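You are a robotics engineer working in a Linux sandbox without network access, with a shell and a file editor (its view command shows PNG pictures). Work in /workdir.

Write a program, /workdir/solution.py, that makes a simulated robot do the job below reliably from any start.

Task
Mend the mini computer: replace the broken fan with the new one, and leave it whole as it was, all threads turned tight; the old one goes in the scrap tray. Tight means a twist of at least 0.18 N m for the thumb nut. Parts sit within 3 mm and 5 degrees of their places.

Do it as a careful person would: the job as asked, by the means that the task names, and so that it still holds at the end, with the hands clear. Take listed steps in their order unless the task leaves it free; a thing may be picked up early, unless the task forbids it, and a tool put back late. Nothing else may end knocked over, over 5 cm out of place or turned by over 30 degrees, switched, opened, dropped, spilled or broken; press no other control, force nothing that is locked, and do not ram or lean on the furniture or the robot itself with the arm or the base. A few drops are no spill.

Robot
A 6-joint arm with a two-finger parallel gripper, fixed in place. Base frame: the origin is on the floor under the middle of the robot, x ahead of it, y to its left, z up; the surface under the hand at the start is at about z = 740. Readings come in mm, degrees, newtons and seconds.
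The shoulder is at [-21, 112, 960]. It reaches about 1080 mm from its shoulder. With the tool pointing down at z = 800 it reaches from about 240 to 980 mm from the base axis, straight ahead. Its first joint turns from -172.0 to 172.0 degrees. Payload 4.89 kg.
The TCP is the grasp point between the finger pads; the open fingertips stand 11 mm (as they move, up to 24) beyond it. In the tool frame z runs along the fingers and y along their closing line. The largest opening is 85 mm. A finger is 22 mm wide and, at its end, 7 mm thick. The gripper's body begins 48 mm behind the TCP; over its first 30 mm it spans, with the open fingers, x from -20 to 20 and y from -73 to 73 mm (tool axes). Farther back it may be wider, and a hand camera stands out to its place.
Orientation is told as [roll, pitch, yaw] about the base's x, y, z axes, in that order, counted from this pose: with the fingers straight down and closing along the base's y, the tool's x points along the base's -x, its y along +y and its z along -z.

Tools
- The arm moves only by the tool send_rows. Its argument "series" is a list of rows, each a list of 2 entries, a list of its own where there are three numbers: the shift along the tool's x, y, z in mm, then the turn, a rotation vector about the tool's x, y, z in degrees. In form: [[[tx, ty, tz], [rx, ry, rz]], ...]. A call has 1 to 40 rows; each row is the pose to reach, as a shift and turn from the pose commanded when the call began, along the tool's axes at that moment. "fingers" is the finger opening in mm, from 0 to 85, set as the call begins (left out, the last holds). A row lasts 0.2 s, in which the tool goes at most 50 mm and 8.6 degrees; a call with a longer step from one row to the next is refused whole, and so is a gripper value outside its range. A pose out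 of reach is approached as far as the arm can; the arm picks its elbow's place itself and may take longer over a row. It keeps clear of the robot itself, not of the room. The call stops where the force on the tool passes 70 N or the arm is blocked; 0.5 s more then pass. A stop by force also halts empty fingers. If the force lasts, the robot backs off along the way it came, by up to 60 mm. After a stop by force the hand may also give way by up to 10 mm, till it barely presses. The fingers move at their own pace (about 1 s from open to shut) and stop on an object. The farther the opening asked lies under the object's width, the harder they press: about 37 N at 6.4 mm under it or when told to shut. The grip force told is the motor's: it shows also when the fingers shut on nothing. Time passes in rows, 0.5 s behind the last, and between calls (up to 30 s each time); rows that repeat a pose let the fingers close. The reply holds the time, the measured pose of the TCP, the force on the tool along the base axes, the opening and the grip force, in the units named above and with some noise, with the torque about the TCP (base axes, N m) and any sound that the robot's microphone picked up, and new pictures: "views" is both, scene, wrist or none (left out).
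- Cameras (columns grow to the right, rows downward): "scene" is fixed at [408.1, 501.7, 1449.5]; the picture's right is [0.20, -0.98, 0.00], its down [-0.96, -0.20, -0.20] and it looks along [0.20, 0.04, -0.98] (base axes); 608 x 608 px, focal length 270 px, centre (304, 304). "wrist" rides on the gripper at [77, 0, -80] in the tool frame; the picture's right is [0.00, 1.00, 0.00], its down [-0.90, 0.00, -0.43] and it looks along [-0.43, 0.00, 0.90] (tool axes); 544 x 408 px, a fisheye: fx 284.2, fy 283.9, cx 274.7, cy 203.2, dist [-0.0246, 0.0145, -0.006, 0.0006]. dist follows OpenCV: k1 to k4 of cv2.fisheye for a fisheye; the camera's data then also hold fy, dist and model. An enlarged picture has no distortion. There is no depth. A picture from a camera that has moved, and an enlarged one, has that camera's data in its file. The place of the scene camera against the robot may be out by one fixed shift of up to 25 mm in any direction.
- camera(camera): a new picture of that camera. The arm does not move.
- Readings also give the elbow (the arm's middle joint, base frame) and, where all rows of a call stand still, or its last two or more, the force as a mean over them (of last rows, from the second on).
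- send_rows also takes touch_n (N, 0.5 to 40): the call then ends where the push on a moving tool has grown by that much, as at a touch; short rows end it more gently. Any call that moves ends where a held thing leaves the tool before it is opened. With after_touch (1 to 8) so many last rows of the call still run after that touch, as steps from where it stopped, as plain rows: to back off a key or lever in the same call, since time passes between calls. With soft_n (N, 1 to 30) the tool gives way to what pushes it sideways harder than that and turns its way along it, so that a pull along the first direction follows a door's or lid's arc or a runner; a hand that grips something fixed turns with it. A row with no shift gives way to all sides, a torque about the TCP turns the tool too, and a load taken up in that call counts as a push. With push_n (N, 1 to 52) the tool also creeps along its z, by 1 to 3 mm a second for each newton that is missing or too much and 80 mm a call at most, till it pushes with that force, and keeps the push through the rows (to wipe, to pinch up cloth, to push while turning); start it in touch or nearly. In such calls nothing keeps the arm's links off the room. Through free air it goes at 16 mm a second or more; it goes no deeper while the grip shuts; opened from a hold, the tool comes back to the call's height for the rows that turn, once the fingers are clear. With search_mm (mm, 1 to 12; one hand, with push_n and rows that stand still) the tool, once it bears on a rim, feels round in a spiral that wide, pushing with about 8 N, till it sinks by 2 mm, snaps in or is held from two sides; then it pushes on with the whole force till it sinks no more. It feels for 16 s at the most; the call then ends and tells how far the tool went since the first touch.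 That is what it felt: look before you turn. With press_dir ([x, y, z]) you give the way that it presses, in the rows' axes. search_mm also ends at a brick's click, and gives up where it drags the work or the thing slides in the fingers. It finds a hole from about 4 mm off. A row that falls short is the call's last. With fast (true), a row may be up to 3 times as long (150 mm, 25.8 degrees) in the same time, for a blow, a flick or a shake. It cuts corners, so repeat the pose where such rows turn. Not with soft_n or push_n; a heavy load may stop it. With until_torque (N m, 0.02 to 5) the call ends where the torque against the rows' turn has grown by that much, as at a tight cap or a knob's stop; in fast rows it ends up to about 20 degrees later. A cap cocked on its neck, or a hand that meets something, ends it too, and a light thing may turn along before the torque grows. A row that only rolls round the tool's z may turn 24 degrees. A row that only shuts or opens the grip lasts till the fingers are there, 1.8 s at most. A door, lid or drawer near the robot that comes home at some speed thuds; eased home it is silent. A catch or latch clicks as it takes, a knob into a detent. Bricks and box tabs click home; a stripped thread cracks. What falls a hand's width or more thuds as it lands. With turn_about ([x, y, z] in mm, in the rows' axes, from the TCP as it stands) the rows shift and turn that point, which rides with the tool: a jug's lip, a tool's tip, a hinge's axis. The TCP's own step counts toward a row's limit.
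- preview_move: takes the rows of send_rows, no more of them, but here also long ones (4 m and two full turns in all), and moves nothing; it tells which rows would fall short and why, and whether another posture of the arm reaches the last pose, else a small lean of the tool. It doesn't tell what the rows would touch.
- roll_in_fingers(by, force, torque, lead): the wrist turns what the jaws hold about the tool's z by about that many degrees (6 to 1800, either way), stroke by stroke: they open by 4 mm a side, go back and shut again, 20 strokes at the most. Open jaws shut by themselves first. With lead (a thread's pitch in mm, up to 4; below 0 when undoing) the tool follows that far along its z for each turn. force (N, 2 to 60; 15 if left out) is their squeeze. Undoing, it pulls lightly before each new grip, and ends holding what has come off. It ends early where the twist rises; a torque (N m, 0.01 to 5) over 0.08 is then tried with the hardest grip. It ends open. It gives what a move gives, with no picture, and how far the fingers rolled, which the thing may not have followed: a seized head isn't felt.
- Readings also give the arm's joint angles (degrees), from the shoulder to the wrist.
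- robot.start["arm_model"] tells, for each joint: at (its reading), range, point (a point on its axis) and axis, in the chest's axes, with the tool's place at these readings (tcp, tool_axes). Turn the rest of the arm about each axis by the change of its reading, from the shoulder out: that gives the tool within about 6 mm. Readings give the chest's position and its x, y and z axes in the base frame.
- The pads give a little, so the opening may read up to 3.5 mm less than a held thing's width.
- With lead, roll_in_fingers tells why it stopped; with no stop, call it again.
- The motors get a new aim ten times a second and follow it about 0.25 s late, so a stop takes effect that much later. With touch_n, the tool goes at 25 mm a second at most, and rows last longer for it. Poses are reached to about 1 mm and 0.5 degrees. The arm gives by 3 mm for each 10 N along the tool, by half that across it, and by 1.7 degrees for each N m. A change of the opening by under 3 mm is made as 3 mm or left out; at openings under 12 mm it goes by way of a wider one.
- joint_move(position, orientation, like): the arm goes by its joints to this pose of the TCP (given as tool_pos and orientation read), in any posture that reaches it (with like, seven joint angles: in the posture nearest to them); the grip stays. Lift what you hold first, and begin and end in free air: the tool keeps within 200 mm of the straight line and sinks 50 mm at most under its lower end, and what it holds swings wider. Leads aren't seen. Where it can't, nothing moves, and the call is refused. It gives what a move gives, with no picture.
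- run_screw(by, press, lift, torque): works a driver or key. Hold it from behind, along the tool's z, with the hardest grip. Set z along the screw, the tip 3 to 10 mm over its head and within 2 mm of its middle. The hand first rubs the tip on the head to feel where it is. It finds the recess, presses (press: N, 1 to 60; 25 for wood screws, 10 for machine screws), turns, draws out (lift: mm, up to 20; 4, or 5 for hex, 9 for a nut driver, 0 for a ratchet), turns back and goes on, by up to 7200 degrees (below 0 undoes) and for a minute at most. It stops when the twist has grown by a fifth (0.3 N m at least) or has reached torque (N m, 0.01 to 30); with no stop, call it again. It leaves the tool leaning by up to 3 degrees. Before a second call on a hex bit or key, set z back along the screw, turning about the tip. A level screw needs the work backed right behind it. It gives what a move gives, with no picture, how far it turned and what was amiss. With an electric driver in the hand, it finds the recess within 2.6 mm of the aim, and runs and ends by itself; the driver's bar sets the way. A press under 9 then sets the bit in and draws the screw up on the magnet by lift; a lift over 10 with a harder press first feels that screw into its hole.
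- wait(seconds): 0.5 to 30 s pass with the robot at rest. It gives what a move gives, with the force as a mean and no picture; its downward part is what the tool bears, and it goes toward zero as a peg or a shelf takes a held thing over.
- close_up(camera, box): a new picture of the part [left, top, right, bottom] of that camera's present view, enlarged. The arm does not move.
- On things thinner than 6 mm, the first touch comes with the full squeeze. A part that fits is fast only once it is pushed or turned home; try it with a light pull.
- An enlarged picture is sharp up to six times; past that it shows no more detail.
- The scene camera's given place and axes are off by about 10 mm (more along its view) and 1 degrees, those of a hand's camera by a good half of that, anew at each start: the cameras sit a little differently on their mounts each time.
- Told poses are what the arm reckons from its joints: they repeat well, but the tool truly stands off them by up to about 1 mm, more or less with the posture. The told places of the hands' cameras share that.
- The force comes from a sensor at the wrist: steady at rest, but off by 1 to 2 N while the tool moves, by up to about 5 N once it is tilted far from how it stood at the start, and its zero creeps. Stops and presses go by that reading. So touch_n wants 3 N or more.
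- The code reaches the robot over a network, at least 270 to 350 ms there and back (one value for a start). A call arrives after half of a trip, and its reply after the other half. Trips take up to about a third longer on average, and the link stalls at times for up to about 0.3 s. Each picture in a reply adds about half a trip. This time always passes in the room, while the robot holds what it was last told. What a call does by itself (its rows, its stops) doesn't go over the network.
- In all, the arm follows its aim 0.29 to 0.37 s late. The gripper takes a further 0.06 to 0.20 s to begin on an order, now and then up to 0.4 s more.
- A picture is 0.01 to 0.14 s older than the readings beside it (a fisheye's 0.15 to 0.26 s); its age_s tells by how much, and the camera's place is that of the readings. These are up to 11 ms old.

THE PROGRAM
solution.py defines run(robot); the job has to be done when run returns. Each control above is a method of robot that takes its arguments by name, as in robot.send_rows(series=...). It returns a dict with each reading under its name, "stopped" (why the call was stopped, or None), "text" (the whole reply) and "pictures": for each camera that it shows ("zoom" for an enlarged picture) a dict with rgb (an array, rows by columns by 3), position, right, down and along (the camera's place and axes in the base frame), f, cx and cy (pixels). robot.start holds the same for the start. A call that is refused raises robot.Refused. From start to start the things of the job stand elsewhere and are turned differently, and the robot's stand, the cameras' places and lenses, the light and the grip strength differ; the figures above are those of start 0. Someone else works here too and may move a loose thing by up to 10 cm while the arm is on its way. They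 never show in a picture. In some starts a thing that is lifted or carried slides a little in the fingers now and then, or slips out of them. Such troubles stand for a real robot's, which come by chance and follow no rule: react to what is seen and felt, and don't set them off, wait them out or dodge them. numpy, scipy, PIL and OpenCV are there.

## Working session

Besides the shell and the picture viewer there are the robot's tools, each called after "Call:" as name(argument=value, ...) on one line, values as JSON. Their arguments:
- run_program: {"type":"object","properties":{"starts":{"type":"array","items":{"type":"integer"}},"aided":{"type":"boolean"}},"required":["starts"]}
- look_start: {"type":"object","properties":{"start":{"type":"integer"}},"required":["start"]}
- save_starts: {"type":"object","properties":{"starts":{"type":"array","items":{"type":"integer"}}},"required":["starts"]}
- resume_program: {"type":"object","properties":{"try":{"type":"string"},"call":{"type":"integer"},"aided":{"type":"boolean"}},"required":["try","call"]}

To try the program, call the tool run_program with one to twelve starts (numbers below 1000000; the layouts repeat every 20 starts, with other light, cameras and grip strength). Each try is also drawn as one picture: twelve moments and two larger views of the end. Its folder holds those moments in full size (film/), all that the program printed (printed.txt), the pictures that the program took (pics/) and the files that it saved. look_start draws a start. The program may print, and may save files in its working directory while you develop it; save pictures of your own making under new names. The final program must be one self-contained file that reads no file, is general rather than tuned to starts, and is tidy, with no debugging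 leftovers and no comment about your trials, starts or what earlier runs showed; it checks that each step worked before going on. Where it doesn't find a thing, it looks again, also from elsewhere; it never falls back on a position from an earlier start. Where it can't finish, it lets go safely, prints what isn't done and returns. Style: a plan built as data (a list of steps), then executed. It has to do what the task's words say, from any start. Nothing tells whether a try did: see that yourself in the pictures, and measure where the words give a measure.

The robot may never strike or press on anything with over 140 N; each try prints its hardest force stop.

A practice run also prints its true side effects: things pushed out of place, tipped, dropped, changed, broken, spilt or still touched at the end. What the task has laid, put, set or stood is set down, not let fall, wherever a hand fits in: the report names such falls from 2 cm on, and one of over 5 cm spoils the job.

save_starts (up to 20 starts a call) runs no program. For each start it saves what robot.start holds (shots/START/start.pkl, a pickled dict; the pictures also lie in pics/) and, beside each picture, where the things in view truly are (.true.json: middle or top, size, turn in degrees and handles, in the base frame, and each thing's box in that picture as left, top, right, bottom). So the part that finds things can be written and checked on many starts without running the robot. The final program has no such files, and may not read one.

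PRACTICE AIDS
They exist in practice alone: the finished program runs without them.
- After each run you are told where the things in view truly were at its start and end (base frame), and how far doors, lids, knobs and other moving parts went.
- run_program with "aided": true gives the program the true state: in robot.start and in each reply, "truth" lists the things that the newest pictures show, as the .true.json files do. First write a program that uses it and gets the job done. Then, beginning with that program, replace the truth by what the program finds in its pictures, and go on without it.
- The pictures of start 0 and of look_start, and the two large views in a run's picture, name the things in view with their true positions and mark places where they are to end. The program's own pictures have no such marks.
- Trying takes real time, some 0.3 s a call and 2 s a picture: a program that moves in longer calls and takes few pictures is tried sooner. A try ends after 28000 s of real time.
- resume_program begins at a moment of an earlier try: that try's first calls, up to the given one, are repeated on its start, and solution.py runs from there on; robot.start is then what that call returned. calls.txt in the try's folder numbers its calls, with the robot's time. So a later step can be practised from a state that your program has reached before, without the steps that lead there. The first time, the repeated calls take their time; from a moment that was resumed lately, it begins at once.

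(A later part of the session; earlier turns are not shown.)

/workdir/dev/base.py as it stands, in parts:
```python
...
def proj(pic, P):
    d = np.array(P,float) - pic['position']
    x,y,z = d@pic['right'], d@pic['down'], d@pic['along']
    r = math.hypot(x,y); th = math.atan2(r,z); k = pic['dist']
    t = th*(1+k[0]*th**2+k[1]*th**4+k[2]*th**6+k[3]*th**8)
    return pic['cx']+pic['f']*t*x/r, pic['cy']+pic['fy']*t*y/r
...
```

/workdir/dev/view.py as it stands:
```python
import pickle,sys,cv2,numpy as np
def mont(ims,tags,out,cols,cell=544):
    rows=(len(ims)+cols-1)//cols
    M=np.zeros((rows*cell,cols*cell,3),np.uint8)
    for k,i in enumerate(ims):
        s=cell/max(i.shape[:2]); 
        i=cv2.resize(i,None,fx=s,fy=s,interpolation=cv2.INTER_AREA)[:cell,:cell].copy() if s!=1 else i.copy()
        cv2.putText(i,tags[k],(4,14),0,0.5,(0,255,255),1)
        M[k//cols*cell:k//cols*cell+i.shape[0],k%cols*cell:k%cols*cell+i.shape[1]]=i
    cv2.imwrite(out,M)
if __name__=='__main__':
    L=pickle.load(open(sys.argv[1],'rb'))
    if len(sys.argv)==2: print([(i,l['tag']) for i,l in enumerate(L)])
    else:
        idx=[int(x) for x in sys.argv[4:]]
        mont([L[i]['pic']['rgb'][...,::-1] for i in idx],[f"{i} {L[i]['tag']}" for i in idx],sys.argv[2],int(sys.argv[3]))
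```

```bash
cd /workdir; ls runs; head -42 runs/008*/printed.txt | cut -c1-160
```

```text
002_start0
003_start0
004_start0
005_start0
006_start0
007_start0
008_start0
start    t390.9 p[660.2, 250.3, 859.8] o[0.0, 0.0, 0.4] F[0.6, 0.3, 0.1] T[-0.04, 0.08, 0.02] w69.6 g0.0 1.58 times; it has an f, cx and cy of its own
g        t395.7 p[660.9, 250.2, 782.7] o[0.2, 0.0, -0.1] F[0.67, 1.46, 0.82] T[0.04, 0.09, 0.06] w58.8 g31.5 
pull     t396.9 p[660.9, 250.2, 782.7] o[0.2, 0.0, -0.1] F[0.7, 0.6, 0.4] T[0.06, 0.08, 0.07] w58.8 g31.6 
         t398.4 p[660.9, 250.2, 782.7] o[0.2, 0.0, -0.1] F[0.57, 0.02, 0.26] T[0.08, 0.09, 0.08] w58.8 g32.0 
pull     t399.7 p[660.9, 250.2, 782.7] o[0.2, 0.0, -0.1] F[0.5, -0.2, 0.2] T[0.05, 0.09, 0.08] w58.8 g31.7 
         t401.1 p[660.9, 250.2, 782.7] o[0.2, 0.0, -0.1] F[0.55, -0.12, 0.22] T[0.07, 0.09, 0.07] w58.8 g32.0 
pull     t402.4 p[660.9, 250.2, 782.7] o[0.2, 0.0, -0.1] F[0.8, -0.2, -2.6] T[0.07, 0.07, 0.07] w58.8 g31.9 
         t403.7 p[660.9, 250.2, 782.7] o[0.1, 0.0, -0.1] F[0.47, -0.3, -2.82] T[0.05, 0.08, 0.08] w58.8 g31.9 
pull     t405.0 p[660.9, 250.2, 782.7] o[0.1, 0.0, -0.1] F[0.2, -0.3, -2.8] T[0.04, 0.04, 0.07] w58.8 g32.1 
         t406.4 p[660.9, 250.2, 782.7] o[0.1, 0.0, -0.1] F[0.35, -0.33, -2.89] T[0.05, 0.08, 0.08] w58.8 g31.6 
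pull     t407.7 p[661.0, 249.9, 784.8] o[0.0, 0.0, -0.1] F[0.7, 0.5, -0.1] T[-0.06, 0.09, 0.03] w58.8 g31.8 heard: pop
         t409.1 p[661.0, 249.8, 784.7] o[0.0, 0.0, -0.1] F[0.57, 0.59, -0.03] T[-0.06, 0.08, 0.04] w58.8 g31.9 
pull     t410.4 p[661.0, 249.8, 784.7] o[0.0, 0.0, -0.1] F[0.8, 0.4, 0.2] T[-0.05, 0.1, 0.04] w58.8 g31.6 
         t411.8 p[661.0, 249.8, 784.7] o[0.0, 0.0, -0.1] F[0.59, 0.55, 0.02] T[-0.09, 0.07, 0.04] w58.8 g31.5 
pull     t413.0 p[661.2, 250.0, 785.8] o[0.0, 0.0, -0.1] F[0.8, 0.8, -0.1] T[-0.13, 0.1, 0.03] w58.8 g32.0 
         t414.4 p[661.2, 250.0, 785.7] o[0.0, 0.0, -0.1] F[0.77, 0.77, -0.07] T[-0.11, 0.08, 0.03] w58.8 g31.9 
pull     t415.7 p[661.2, 250.0, 786.7] o[0.0, 0.0, -0.1] F[0.5, 0.4, -0.1] T[-0.08, 0.06, 0.01] w58.8 g31.9 
         t417.1 p[661.2, 250.0, 786.7] o[0.0, 0.0, -0.1] F[0.55, 0.54, -0.1] T[-0.11, 0.08, 0.01] w58.8 g31.9 
pull     t418.5 p[661.2, 250.0, 786.7] o[0.0, 0.0, -0.1] F[0.6, 0.7, -0.1] T[-0.12, 0.08, 0.01] w58.8 g31.7 
         t419.9 p[661.2, 250.0, 786.7] o[0.0, 0.0, -0.1] F[0.56, 0.52, -0.08] T[-0.1, 0.07, 0.0] w58.8 g32.0 
pull     t421.2 p[661.1, 250.1, 787.6] o[0.0, 0.0, -0.1] F[0.7, 0.2, -0.2] T[-0.04, 0.08, 0.02] w58.8 g31.2 
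         t422.6 p[661.1, 250.1, 787.6] o[0.0, 0.0, -0.1] F[0.74, 0.11, -0.22] T[-0.03, 0.09, 0.02] w58.8 g32.0 
pull     t423.8 p[661.1, 250.1, 787.6] o[0.0, 0.0, -0.1] F[0.7, 0.2, -0.2] T[-0.04, 0.08, 0.02] w58.8 g32.0 
         t425.2 p[661.1, 250.1, 787.6] o[0.0, 0.0, -0.1] F[0.74, 0.12, -0.2] T[-0.05, 0.09, 0.01] w58.8 g31.4 
pull     t426.5 p[660.9, 250.1, 788.6] o[0.0, 0.0, -0.1] F[0.7, 0.3, 0.0] T[-0.06, 0.07, 0.02] w58.8 g31.7 
         t427.9 p[660.9, 250.1, 788.6] o[0.0, 0.0, -0.1] F[0.55, 0.18, 0.18] T[-0.05, 0.08, 0.03] w58.8 g31.5 
pull     t429.2 p[660.9, 250.1, 788.6] o[0.0, 0.0, -0.1] F[0.5, 0.3, 0.1] T[-0.05, 0.06, 0.02] w58.8 g31.3 
         t430.6 p[660.9, 250.1, 788.6] o[0.0, 0.0, -0.1] F[0.54, 0.23, 0.18] T[-0.05, 0.06, 0.03] w58.8 g32.0 
pull     t431.8 p[661.0, 250.1, 789.5] o[0.0, 0.0, -0.1] F[0.6, 0.7, 0.2] T[-0.12, 0.06, 0.03] w58.8 g32.0 
         t433.2 p[661.0, 250.1, 789.5] o[0.0, 0.0, -0.1] F[0.43, 0.66, 0.2] T[-0.15, 0.05, 0.03] w58.8 g32.5 
up       t437.9 p[661.0, 250.2, 840.2] o[0.0, 0.0, -0.1] F[0.5, 0.3, 0.0] T[-0.05, 0.07, 0.02] w58.8 g31.8 
lay      t446.7 p[708.9, 44.4, 764.7] o[0.1, 0.0, -0.1] F[0.6, 0.6, 0.7] T[-0.06, 0.05, 0.02] w58.8 g31.7 stopped in row 7: the force on the tool changed by as 
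g        t463.9 p[638.5, 250.7, 784.6] o[0.0, 0.0, -0.1] F[0.37, -0.11, 1.72] T[-0.14, 0.07, 0.03] w49.9 g32.0 
pull     t465.2 p[638.5, 250.6, 784.6] o[0.0, 0.0, -0.1] F[0.6, 0.3, 1.1] T[-0.1, 0.08, 0.03] w49.9 g32.7 
         t466.6 p[638.5, 250.6, 784.6] o[0.0, 0.0, -0.1] F[0.31, 0.23, 0.9] T[-0.1, 0.08, 0.02] w49.9 g32.8 
pull     t467.9 p[638.6, 250.6, 784.6] o[0.0, 0.0, -0.1] F[0.4, 0.4, 1.0] T[-0.11, 0.09, 0.04] w49.9 g32.6 
         t469.4 p[638.6, 250.6, 784.6] o[0.0, 0.0, -0.1] F[0.33, 0.24, 0.86] T[-0.1, 0.09, 0.02] w49.9 g32.7 
pull     t470.7 p[638.8, 250.4, 785.6] o[0.1, 0.0, -0.1] F[0.4, 0.3, 0.0] T[-0.07, 0.08, 0.01] w49.9 g32.7 
         t472.1 p[638.8, 250.4, 785.7] o[0.1, 0.0, -0.1] F[0.38, 0.25, 0.07] T[-0.05, 0.08, 0.03] w49.9 g32.8 
pull     t473.4 p[638.8, 250.4, 785.6] o[0.1, 0.0, -0.1] F[0.4, 0.1, 0.0] T[-0.05, 0.07, 0.01] w49.9 g32.5 
         t474.8 p[638.8, 250.4, 785.6] o[0.1, 0.0, -0.1] F[0.35, 0.24, 0.12] T[-0.07, 0.07, 0.02] w49.9 g31.9 
pull     t476.1 p[638.6, 250.3, 786.7] o[0.1, 0.0, -0.1] F[0.6, 0.7, 0.3] T[-0.11, 0.12, 0.01] w49.9 g32.4 
```

```bash
cd /workdir; python3 dev/view.py runs/008_start0/log.pkl; python3 dev/view.py runs/008_start0/log.pkl m1.png 4 1 3 5 6 8 10 15 16 19 22 24 25
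```

```text
[(0, 'ducthand'), (1, 'ducthand_z'), (2, 'ductmat'), (3, 'ductmat_z'), (4, 'fan'), (5, 'fan_z'), (6, 'fan_z'), (7, 'fanhand'), (8, 'fanhand_z'), (9, 'tray'), (10, 'tray_z'), (11, 'empty-90'), (12, 'empty-90_z'), (13, 'empty-90_z'), (14, 'empty0'), (15, 'empty0_z'), (16, 'empty0_z'), (17, 'empty90'), (18, 'empty90_z'), (19, 'empty90_z'), (20, 'empty180'), (21, 'empty180_z'), (22, 'empty180_z'), (23, 'stud'), (24, 'stud_z'), (25, 'all')]
```

View /workdir/m1.png

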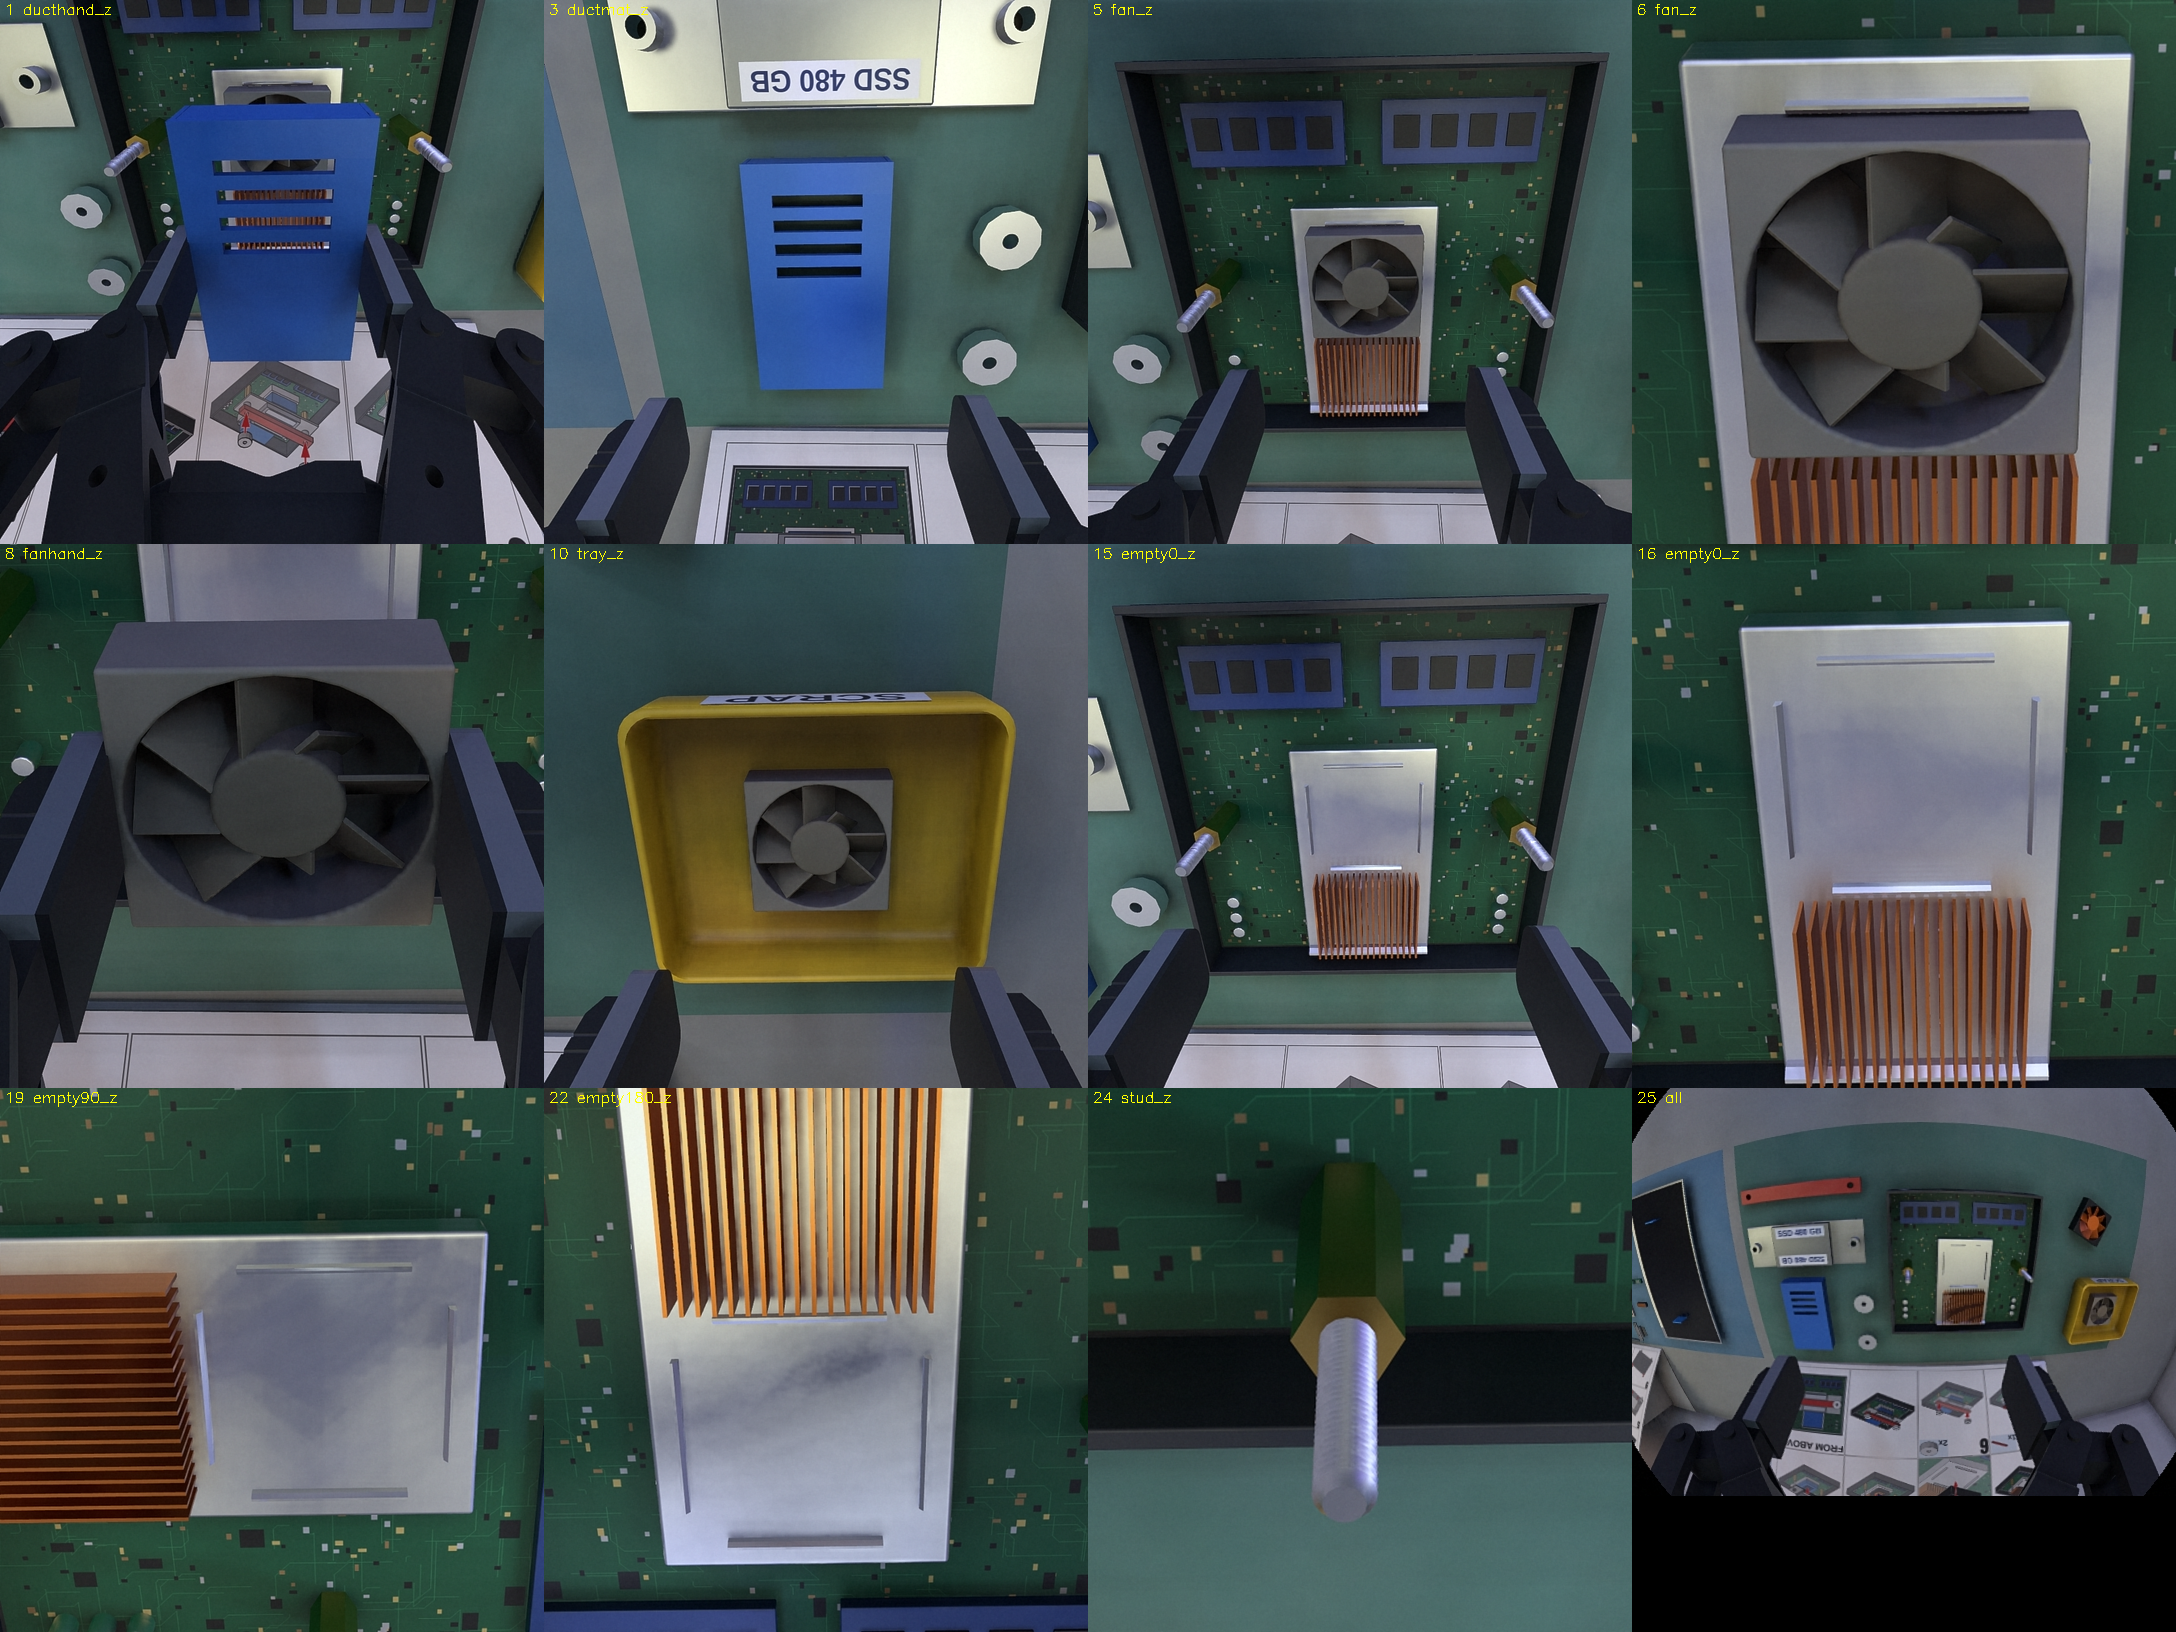

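```bash
cd /workdir; cat > dev/meas.py <<'E'
import numpy as np, cv2, pickle, math
from scipy.spatial.transform import Rotation as Rot
from scipy.optimize import least_squares
def delta(v):
    M=np.eye(4); M[:3,:3]=Rot.from_rotvec(v[3:6],degrees=True).as_matrix(); M[:3,3]=v[:3]; return M
class View:
    def __init__(s,pic):
        s.pic=pic; R=np.array([pic['right'],pic['down'],pic['along']]).T
        U,_,V=np.linalg.svd(R); s.T=np.eye(4); s.T[:3,:3]=U@V; s.T[:3,3]=pic['position']
        s.img=cv2.GaussianBlur(pic['rgb'].astype(np.float32),(0,0),0.8)
        s.fix=np.eye(4)
    def project(s,P,fix=None):
        T=s.T@(s.fix if fix is None else fix); q=(P-T[:3,3])@T[:3,:3]; p=s.pic
        if 'dist' in p:
            r=np.hypot(q[...,0],q[...,1])+1e-9; th=np.arctan2(r,q[...,2]); k=p['dist']; t2=th*th
            m=th*(1+t2*(k[0]+t2*(k[1]+t2*(k[2]+t2*k[3]))))/r
        else: m=1/q[...,2]
        return np.stack([p['cx']+p['f']*m*q[...,0]+OFF,p['cy']+p.get('fy',p['f'])*m*q[...,1]+OFF],-1)
OFF=-0.5
def edges(v,P,T,reach):
    uv=v.project(P); t=v.project(P+0.1*T)-uv; t/=np.linalg.norm(t,axis=1)[:,None]; n=np.stack([-t[:,1],t[:,0]],1)
    s=np.arange(-reach-1,reach+1.01,0.5)
    prof=0
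    for k in (-1.5,0,1.5):
        m=(uv[:,None]+s[None,:,None]*n[:,None]+k*t[:,None]).astype(np.float32)
        prof=prof+cv2.remap(v.img,m[...,0],m[...,1],cv2.INTER_LINEAR,borderMode=cv2.BORDER_REPLICATE)/3
    g=np.linalg.norm(prof[:,2:]-prof[:,:-2],axis=2); s=s[1:-1]
    pk=(g[:,1:-1]>=g[:,2:])&(g[:,1:-1]>g[:,:-2])
    sc=np.minimum(g[:,1:-1],25)*pk*np.exp(-(s[1:-1]/reach)**2)
    i=sc.argmax(1)+1; r=np.arange(len(P)); a,b,c=g[r,i-1],g[r,i],g[r,i+1]
    d=s[i]+0.25*(a-c)/np.minimum(a-2*b+c,-1e-6)
    h,w=v.img.shape[:2]
    ok=(b>3)&(sc.max(1)>0)&(uv[:,0]>3)&(uv[:,0]<w-3)&(uv[:,1]>3)&(uv[:,1]<h-3)
    return uv+d[:,None]*n,n,ok,b
def seg(a,b,n=None):
    a=np.array(a,float);b=np.array(b,float); n=n or 12
    t=(np.arange(n)+1)/(n+1); d=(b-a)/np.linalg.norm(b-a)
    return a+t[:,None]*(b-a),np.tile(d,(n,1))
def cat(L): return np.concatenate([l[0] for l in L]),np.concatenate([l[1] for l in L])
def poly(pts,z,n=None): return cat([seg([*pts[i],z],[*pts[(i+1)%len(pts)],z],n) for i in range(len(pts))])
def rect(x0,x1,y0,y1,z,n=None): return poly([(x0,y0),(x1,y0),(x1,y1),(x0,y1)],z,n)
def circ(x,y,r,z,n=24):
    a=np.arange(n)*2*np.pi/n
    return np.stack([x+r*np.cos(a),y+r*np.sin(a),z+0*a],1),np.stack([-np.sin(a),np.cos(a),0*a],1)
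def ngon(x,y,r,z,ph=0,k=12): return poly([(x+r*math.cos(math.radians(ph+360/k*i)),y+r*math.sin(math.radians(ph+360/k*i))) for i in range(k)],z,3)
def fit(views,model,x0,reaches=(6,3,2,2),cal=False,draw=None):
    x=np.array(x0,float)
    for reach in reaches:
        P,T=model(x); obs=[]
        for v in views:
            if cal: v.fix=delta(x[:6])
            obs.append(edges(v,P,T,reach))
        def res(x):
            P,_=model(x)
            return np.concatenate([(((v.project(P,delta(x[:6]) if cal else None)-o[0])*o[1]).sum(1))[o[2]] for v,o in zip(views,obs)])
        r=least_squares(res,x,loss='cauchy',f_scale=max(0.4,reach/5),x_scale=1.0,diff_step=None); x=r.x
    if cal:
        for v in views: v.fix=delta(x[:6])
    return x,np.median(np.abs(r.fun)),len(r.fun)
def ortho(v,x0,x1,y0,y1,z,res):
    X,Y=np.meshgrid(np.arange(x0,x1,res),np.arange(y0,y1,res))
    m=v.project(np.stack([X,Y,0*X+z],-1)).astype(np.float32)
    return cv2.remap(v.pic['rgb'],m[...,0],m[...,1],cv2.INTER_LINEAR)
def load(run): return pickle.load(open(f'/workdir/runs/{run}/log.pkl','rb'))
E
cat > dev/m1.py <<'E'
from meas import *
import meas
L=load('006_start0'); V=[View(l['pic']) for l in L if l['tag'].startswith('cal') and l['tag'].endswith('_z')]
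def model(x):
    cx,cy,dz,yaw=x[6:10]
    P,T=cat([ngon(0,68,13,810),ngon(0,-68,13,810),circ(0,68,x[10],810),circ(0,-68,x[10],810)])
    R=Rot.from_euler('z',yaw,degrees=True).as_matrix()
    return P@R.T+[cx,cy,dz],T@R.T
for off in (0,-0.5):
    meas.OFF=off
    x0=[0,0,0,0,0,0,638,250,0,0,3.3]
    print(off,*fit(V,model,x0,(16,12,8,4,3,2,2),cal=True))
    x,_,_=fit(V,model,x0,(16,12,8,4,3,2,2),cal=True)
    print(np.round(x,2))
np.save('fix0.npy',x[:6])
ims=[]
for v in V:
    im=v.pic['rgb'][...,::-1].copy()
    for u in v.project(model(x)[0]): cv2.circle(im,tuple(np.round(u).astype(int)),1,(0,255,0),-1)
    ims.append(im)
from view import mont
mont(ims,['']*6,'../m1.png',3)
E
cd dev; python3 m1.py
```

```text
0 [ 1.55091649e+01 -1.46077323e+01  5.81676226e+00 -4.08570123e+00
 -4.82800147e+00 -2.87710588e-01  6.38563718e+02  2.51776466e+02
 -4.04761648e+00 -1.06630613e+00  3.27323415e+00] 0.37015174850232013 471
[ 1.5510e+01 -1.4610e+01  5.8200e+00 -4.0900e+00 -4.8300e+00 -2.9000e-01
  6.3856e+02  2.5178e+02 -4.0500e+00 -1.0700e+00  3.2700e+00]
-0.5 [ 1.54864812e+01 -1.45711445e+01  5.72836046e+00 -4.03381850e+00
 -4.87906170e+00 -2.75816644e-01  6.38562611e+02  2.51777106e+02
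 -3.93354944e+00 -1.07834169e+00  3.27299393e+00] 0.3787175025567789 472
[ 1.5490e+01 -1.4570e+01  5.7300e+00 -4.0300e+00 -4.8800e+00 -2.8000e-01
  6.3856e+02  2.5178e+02 -3.9300e+00 -1.0800e+00  3.2700e+00]
```

View /workdir/m1.png

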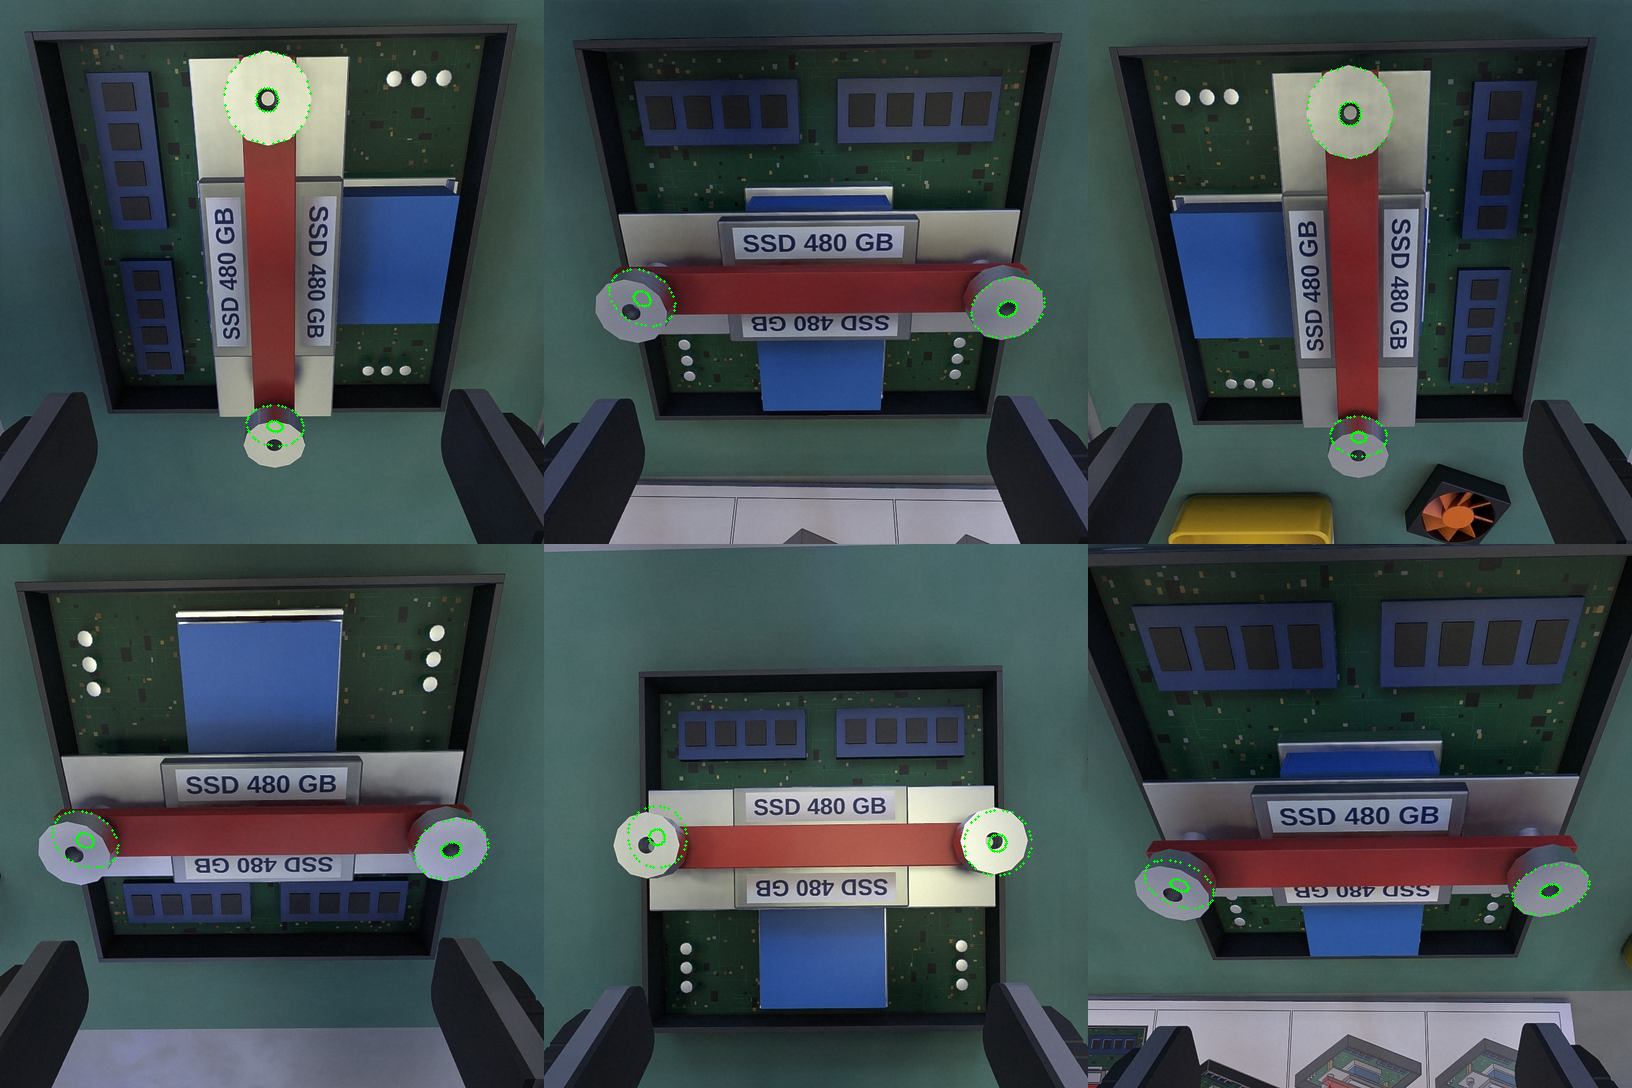

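```bash
cd /workdir/dev; cat >> meas.py <<'E'
def coarse(v,P,T,reach):
    gx=cv2.Sobel(v.img,cv2.CV_32F,1,0)/8; gy=cv2.Sobel(v.img,cv2.CV_32F,0,1)/8
    z=((gx+1j*gy)**2).sum(2); m=np.abs(z); z=z/(m+16)
    z=cv2.GaussianBlur(z.real.astype(np.float32),(0,0),1.5)+1j*cv2.GaussianBlur(z.imag.astype(np.float32),(0,0),1.5)
    uv=v.project(P); t=v.project(P+0.1*T)-uv; n=(-t[:,1]+1j*t[:,0]); n=(n/abs(n))**2
    s=np.arange(-reach,reach+1); h,w=z.shape
    U=np.clip(np.round(uv[:,0]).astype(int)[:,None,None]+s[None,None,:],0,w-1); W=np.clip(np.round(uv[:,1]).astype(int)[:,None,None]+s[None,:,None],0,h-1)
    sc=(z[W,U]*np.conj(n)[:,None,None]).real.mean(0); j,i=np.unravel_index(sc.argmax(),sc.shape)
    return uv+[s[i],s[j]]
E
cat > m1.py <<'E'
from meas import *
import meas
L=load('006_start0'); V=[View(l['pic']) for l in L if l['tag'].startswith('cal') and l['tag'].endswith('_z')]
def model(x):
    cx,cy,dz,yaw=x[6:10]
    P,T=cat([ngon(0,68,13,810),ngon(0,-68,13,810),circ(0,68,x[10],810),circ(0,-68,x[10],810),seg([9,-50,796],[9,50,796]),seg([-9,-50,796],[-9,50,796])])
    R=Rot.from_euler('z',yaw,degrees=True).as_matrix()
    return P@R.T+[cx,cy,dz],T@R.T
for off in (0,-0.5):
    meas.OFF=off
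    for v in V: v.fix=np.eye(4)
    x0=np.array([0,0,0,0,0,0,638,250,0,0,3.3])
    P,T=model(x0); tg=[coarse(v,P,T,25) for v in V]
    r=least_squares(lambda x: np.concatenate([(v.project(model(x)[0],delta(x[:6]))-t).ravel()/30 for v,t in zip(V,tg)]+[(x-x0)/[5,5,5,.5,.5,.5,3,3,1,1,.1]]),x0)
    print(np.round(r.x,2))
    x,e,n=fit(V,model,r.x,(6,4,3,2,2),cal=True)
    print(off,np.round(x,2),e,n)
np.save('fix0.npy',x[:6])
ims=[]
for v in V:
    im=v.pic['rgb'][...,::-1].copy()
    for u in v.project(model(x)[0]): cv2.circle(im,tuple(np.round(u).astype(int)),1,(0,255,0),-1)
    ims.append(im)
    # per-view residual pose
    y,e,n=fit([v],lambda y: model(np.r_[x[:6],y,x[10]]),x[6:10],(3,2,2)); print(np.round(y,2),round(e,2),n)
E
python3 m1.py
```

```text
[ 2.0000e-01 -2.4600e+00  7.9000e-01  4.4000e-01  5.0000e-02 -8.0000e-02
  6.3826e+02  2.5117e+02 -6.2000e-01  1.9000e-01  3.3000e+00]
0 [ 3.3500e+00 -2.1100e+00  5.8600e+00  5.4000e-01 -5.4000e-01  6.4000e-01
  6.3850e+02  2.5179e+02 -8.6000e-01 -4.0000e-02  3.2400e+00] 0.17499308898717422 863
[ 8.0000e-02 -2.6200e+00  7.4000e-01  4.2000e-01  5.0000e-02 -5.0000e-02
  6.3827e+02  2.5120e+02 -5.1000e-01  1.7000e-01  3.3000e+00]
-0.5 [ 3.2600e+00 -2.2200e+00  5.8800e+00  5.6000e-01 -5.7000e-01  6.4000e-01
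  6.3850e+02  2.5179e+02 -8.7000e-01 -3.0000e-02  3.2400e+00] 0.1834701856321314 863
[ 6.3864e+02  2.5171e+02 -8.7000e-01  1.0000e-02] 0.14 144
[ 6.3847e+02  2.5170e+02 -8.6000e-01 -5.0000e-02] 0.12 143
[ 6.3852e+02  2.5180e+02 -8.5000e-01  2.0000e-02] 0.11 144
[ 6.3838e+02  2.5190e+02 -9.5000e-01 -5.0000e-02] 0.16 144
[ 6.3845e+02  2.5189e+02 -8.9000e-01 -5.0000e-02] 0.14 144
[ 6.3844e+02  2.5178e+02 -8.6000e-01 -4.0000e-02] 0.1 144
```

```bash
cd /workdir/dev; cat > m2.py <<'E'
from meas import *
R0=np.diag([-1.,1,-1])
def rot_of(o): return Rot.from_euler('xyz', o, degrees=True).as_matrix() @ R0
np.set_printoptions(suppress=True,precision=3,linewidth=150)
for run in ('006_start0','008_start0'):
  for l in load(run)[::4]:
    R=rot_of(l['o']); v=View(l['pic'])
    print(l['tag'], v.T[:3,3]-(np.array(l['p'])+R@[77,0,-80]), Rot.from_matrix(R.T@v.T[:3,:3]).as_euler('xyz',degrees=True))
for s in range(0,20,2):
    st=pickle.load(open(f'../shots/{s}/start.pkl','rb')); v=View(st['pictures']['wrist']); R=rot_of(st['orientation'])
    print(s, v.T[:3,3]-(np.array(st['tool_pos'])+R@[77,0,-80]), Rot.from_matrix(R.T@v.T[:3,:3]).as_euler('xyz',degrees=True), v.pic['f'], v.pic['cx'], v.pic['cy'], v.pic['rgb'].shape)
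E
python3 m2.py
```

```text
cal-90 [ 0.495  2.    -1.2  ] [-25.55   -0.036  90.112]
cal90 [ 0.295  1.74  -1.065] [-25.463  -0.01   90.028]
calp [ 0.576  1.698 -1.246] [-25.47    0.043  90.012]
nuthand [ 0.2    1.881 -1.099] [-25.543  -0.001  90.041]
nuts_z [ 0.481  1.632 -1.226] [-25.476  -0.026  90.097]
brace_z [ 0.445  1.857 -1.301] [-25.502   0.034  90.055]
bracehand_z [ 0.745  1.657 -0.801] [-25.499   0.024  90.036]
caddy_z [ 0.445  1.957 -1.001] [-25.505   0.052  90.054]
caddyhand_z [ 0.645  1.657 -1.001] [-25.487   0.051  90.033]
caddymat_z [ 0.385  1.956 -1.101] [-25.492   0.032  90.039]
duct_z [ 0.479  1.543 -1.121] [-25.492  -0.006  90.014]
ductmat_z [ 0.44   1.95  -1.164] [-25.482  -0.026  90.038]
fanhand [ 0.44   1.65  -1.164] [-25.486  -0.042  90.036]
empty-90 [ 0.596  2.043 -1.16 ] [-25.54    0.043  90.088]
empty0_z [ 0.64   1.781 -1.064] [-25.495  -0.016  90.041]
empty90_z [ 0.66   1.92  -0.968] [-25.445   0.019  90.073]
stud [ 0.579  1.655 -1.024] [-25.482   0.036  90.078]
ducthand [ 0.4    1.666 -1.3  ] [-25.468   0.041  90.095]
fan [ 0.6    2.105 -1.2  ] [-25.494  -0.004  90.084]
fanhand_z [ 0.6    1.805 -0.9  ] [-25.512  -0.043  90.068]
empty-90_z [ 0.635  1.461 -1.065] [-25.507  -0.042  90.052]
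empty0_z [ 0.638  1.561 -1.165] [-25.466   0.048  90.012]
empty180 [ 0.302  1.543 -1.2  ] [-25.532   0.02   90.035]
stud_z [ 0.325  2.24  -1.065] [-25.457   0.036  90.038]
0 [ 0.6  1.6 -0.8] [-25.437  -0.011  90.017] 284.2 274.7 203.2 (408, 544, 3)
2 [-0.1    1.234 -0.7  ] [-25.548   0.107  89.96 ] 284.2 274.7 203.2 (408, 544, 3)
4 [ 1.4 -0.1 -0.9] [-25.576  -0.04   90.048] 284.2 274.7 203.2 (408, 544, 3)
6 [ 0.1 -1.3 -0.9] [-25.435  -0.023  90.086] 284.2 274.7 203.2 (408, 544, 3)
8 [ 0.04  -1.5   -0.765] [-25.445   0.005  89.915] 284.2 274.7 203.2 (408, 544, 3)
10 [ 0.5   -1.334 -0.7  ] [-25.494  -0.038  90.05 ] 284.2 274.7 203.2 (408, 544, 3)
12 [-0.44  -1.566 -1.034] [-25.568  -0.008  89.981] 284.2 274.7 203.2 (408, 544, 3)
14 [ 1.16   0.1   -1.034] [-25.427  -0.035  90.005] 284.2 274.7 203.2 (408, 544, 3)
16 [ 1.6  0.4 -0.9] [-25.353  -0.01   89.903] 284.2 274.7 203.2 (408, 544, 3)
18 [-0.961 -0.994 -0.865] [-25.481   0.148  89.946] 284.2 274.7 203.2 (408, 544, 3)
```

```bash
cd /workdir/dev; cat >> meas.py <<'E'
R0=np.diag([-1.,1,-1])
def rot_of(o): return Rot.from_euler('xyz', o, degrees=True).as_matrix() @ R0
np.set_printoptions(suppress=True,precision=2,linewidth=170)
def mk(l,fix=None):
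    v=View(l['pic']); v.T[:3,3]=np.array(l['p'])+rot_of(l['o'])@[77,0,-80]; v.tag=l['tag']
    if fix is not None: v.fix=delta(fix)
    return v
E
sed -i "s/V=\[View(l\['pic'\])/V=[mk(l)/" m1.py; python3 m1.py
cat > m3.py <<'E'
from meas import *
fix=np.load('fix0.npy')
L8=load('008_start0'); L7=load('007_start0'); L6=load('006_start0')
def grid(v,x0,x1,y0,y1,z,res,cx=638,cy=250):
    im=ortho(v,cx+x0,cx+x1,cy+y0,cy+y1,z,res)[...,::-1].copy()
    im=np.clip(255*(im/255.)**0.7,0,255).astype(np.uint8)
    for x in range(int(np.ceil(x0/10))*10,x1,10):
        u=int((x-x0)/res); cv2.line(im,(u,0),(u,8),(0,255,255)); cv2.putText(im,str(x),(u-8,20),0,0.35,(0,255,255))
    for y in range(int(np.ceil(y0/10))*10,y1,10):
        u=int((y-y0)/res); cv2.line(im,(0,u),(8,u),(0,255,255)); cv2.putText(im,str(y),(10,u+4),0,0.35,(0,255,255))
    return im
a=[grid(mk(L8[i],fix),-100,100,-100,100,z,0.25) for i,z in ((15,748),(21,758))]
b=[grid(mk(L6[i],fix),-100,100,-100,100,z,0.25) for i,z in ((9,765),(9,786))]
cv2.imwrite('../m1.png',np.vstack([np.hstack(a),np.hstack(b)]))
E
python3 m3.py
```

```text
[  0.24  -2.7    0.36   0.46   0.02  -0.05 637.83 249.69  -0.18   0.21   3.3 ]
0 [  4.32  -1.69   5.57   0.57  -0.84   0.83 638.21 250.13   0.74  -0.28   3.24] 0.18918414373483988 864
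[  0.06  -2.84   0.42   0.47   0.02  -0.08 637.85 249.69  -0.16   0.24   3.3 ]
-0.5 [  4.22  -1.8    5.58   0.6   -0.86   0.82 638.21 250.12   0.73  -0.26   3.24] 0.17954663813590505 863
[638.23 249.58   0.71  -0.29] 0.14 144
[638.2  250.15   0.76  -0.25] 0.11 144
[638.24 250.19   0.59  -0.28] 0.12 144
[638.24 250.15   0.71  -0.24] 0.13 144
[638.17 250.18   0.61  -0.25] 0.14 144
[638.09 250.1    0.81  -0.31] 0.08 144
```

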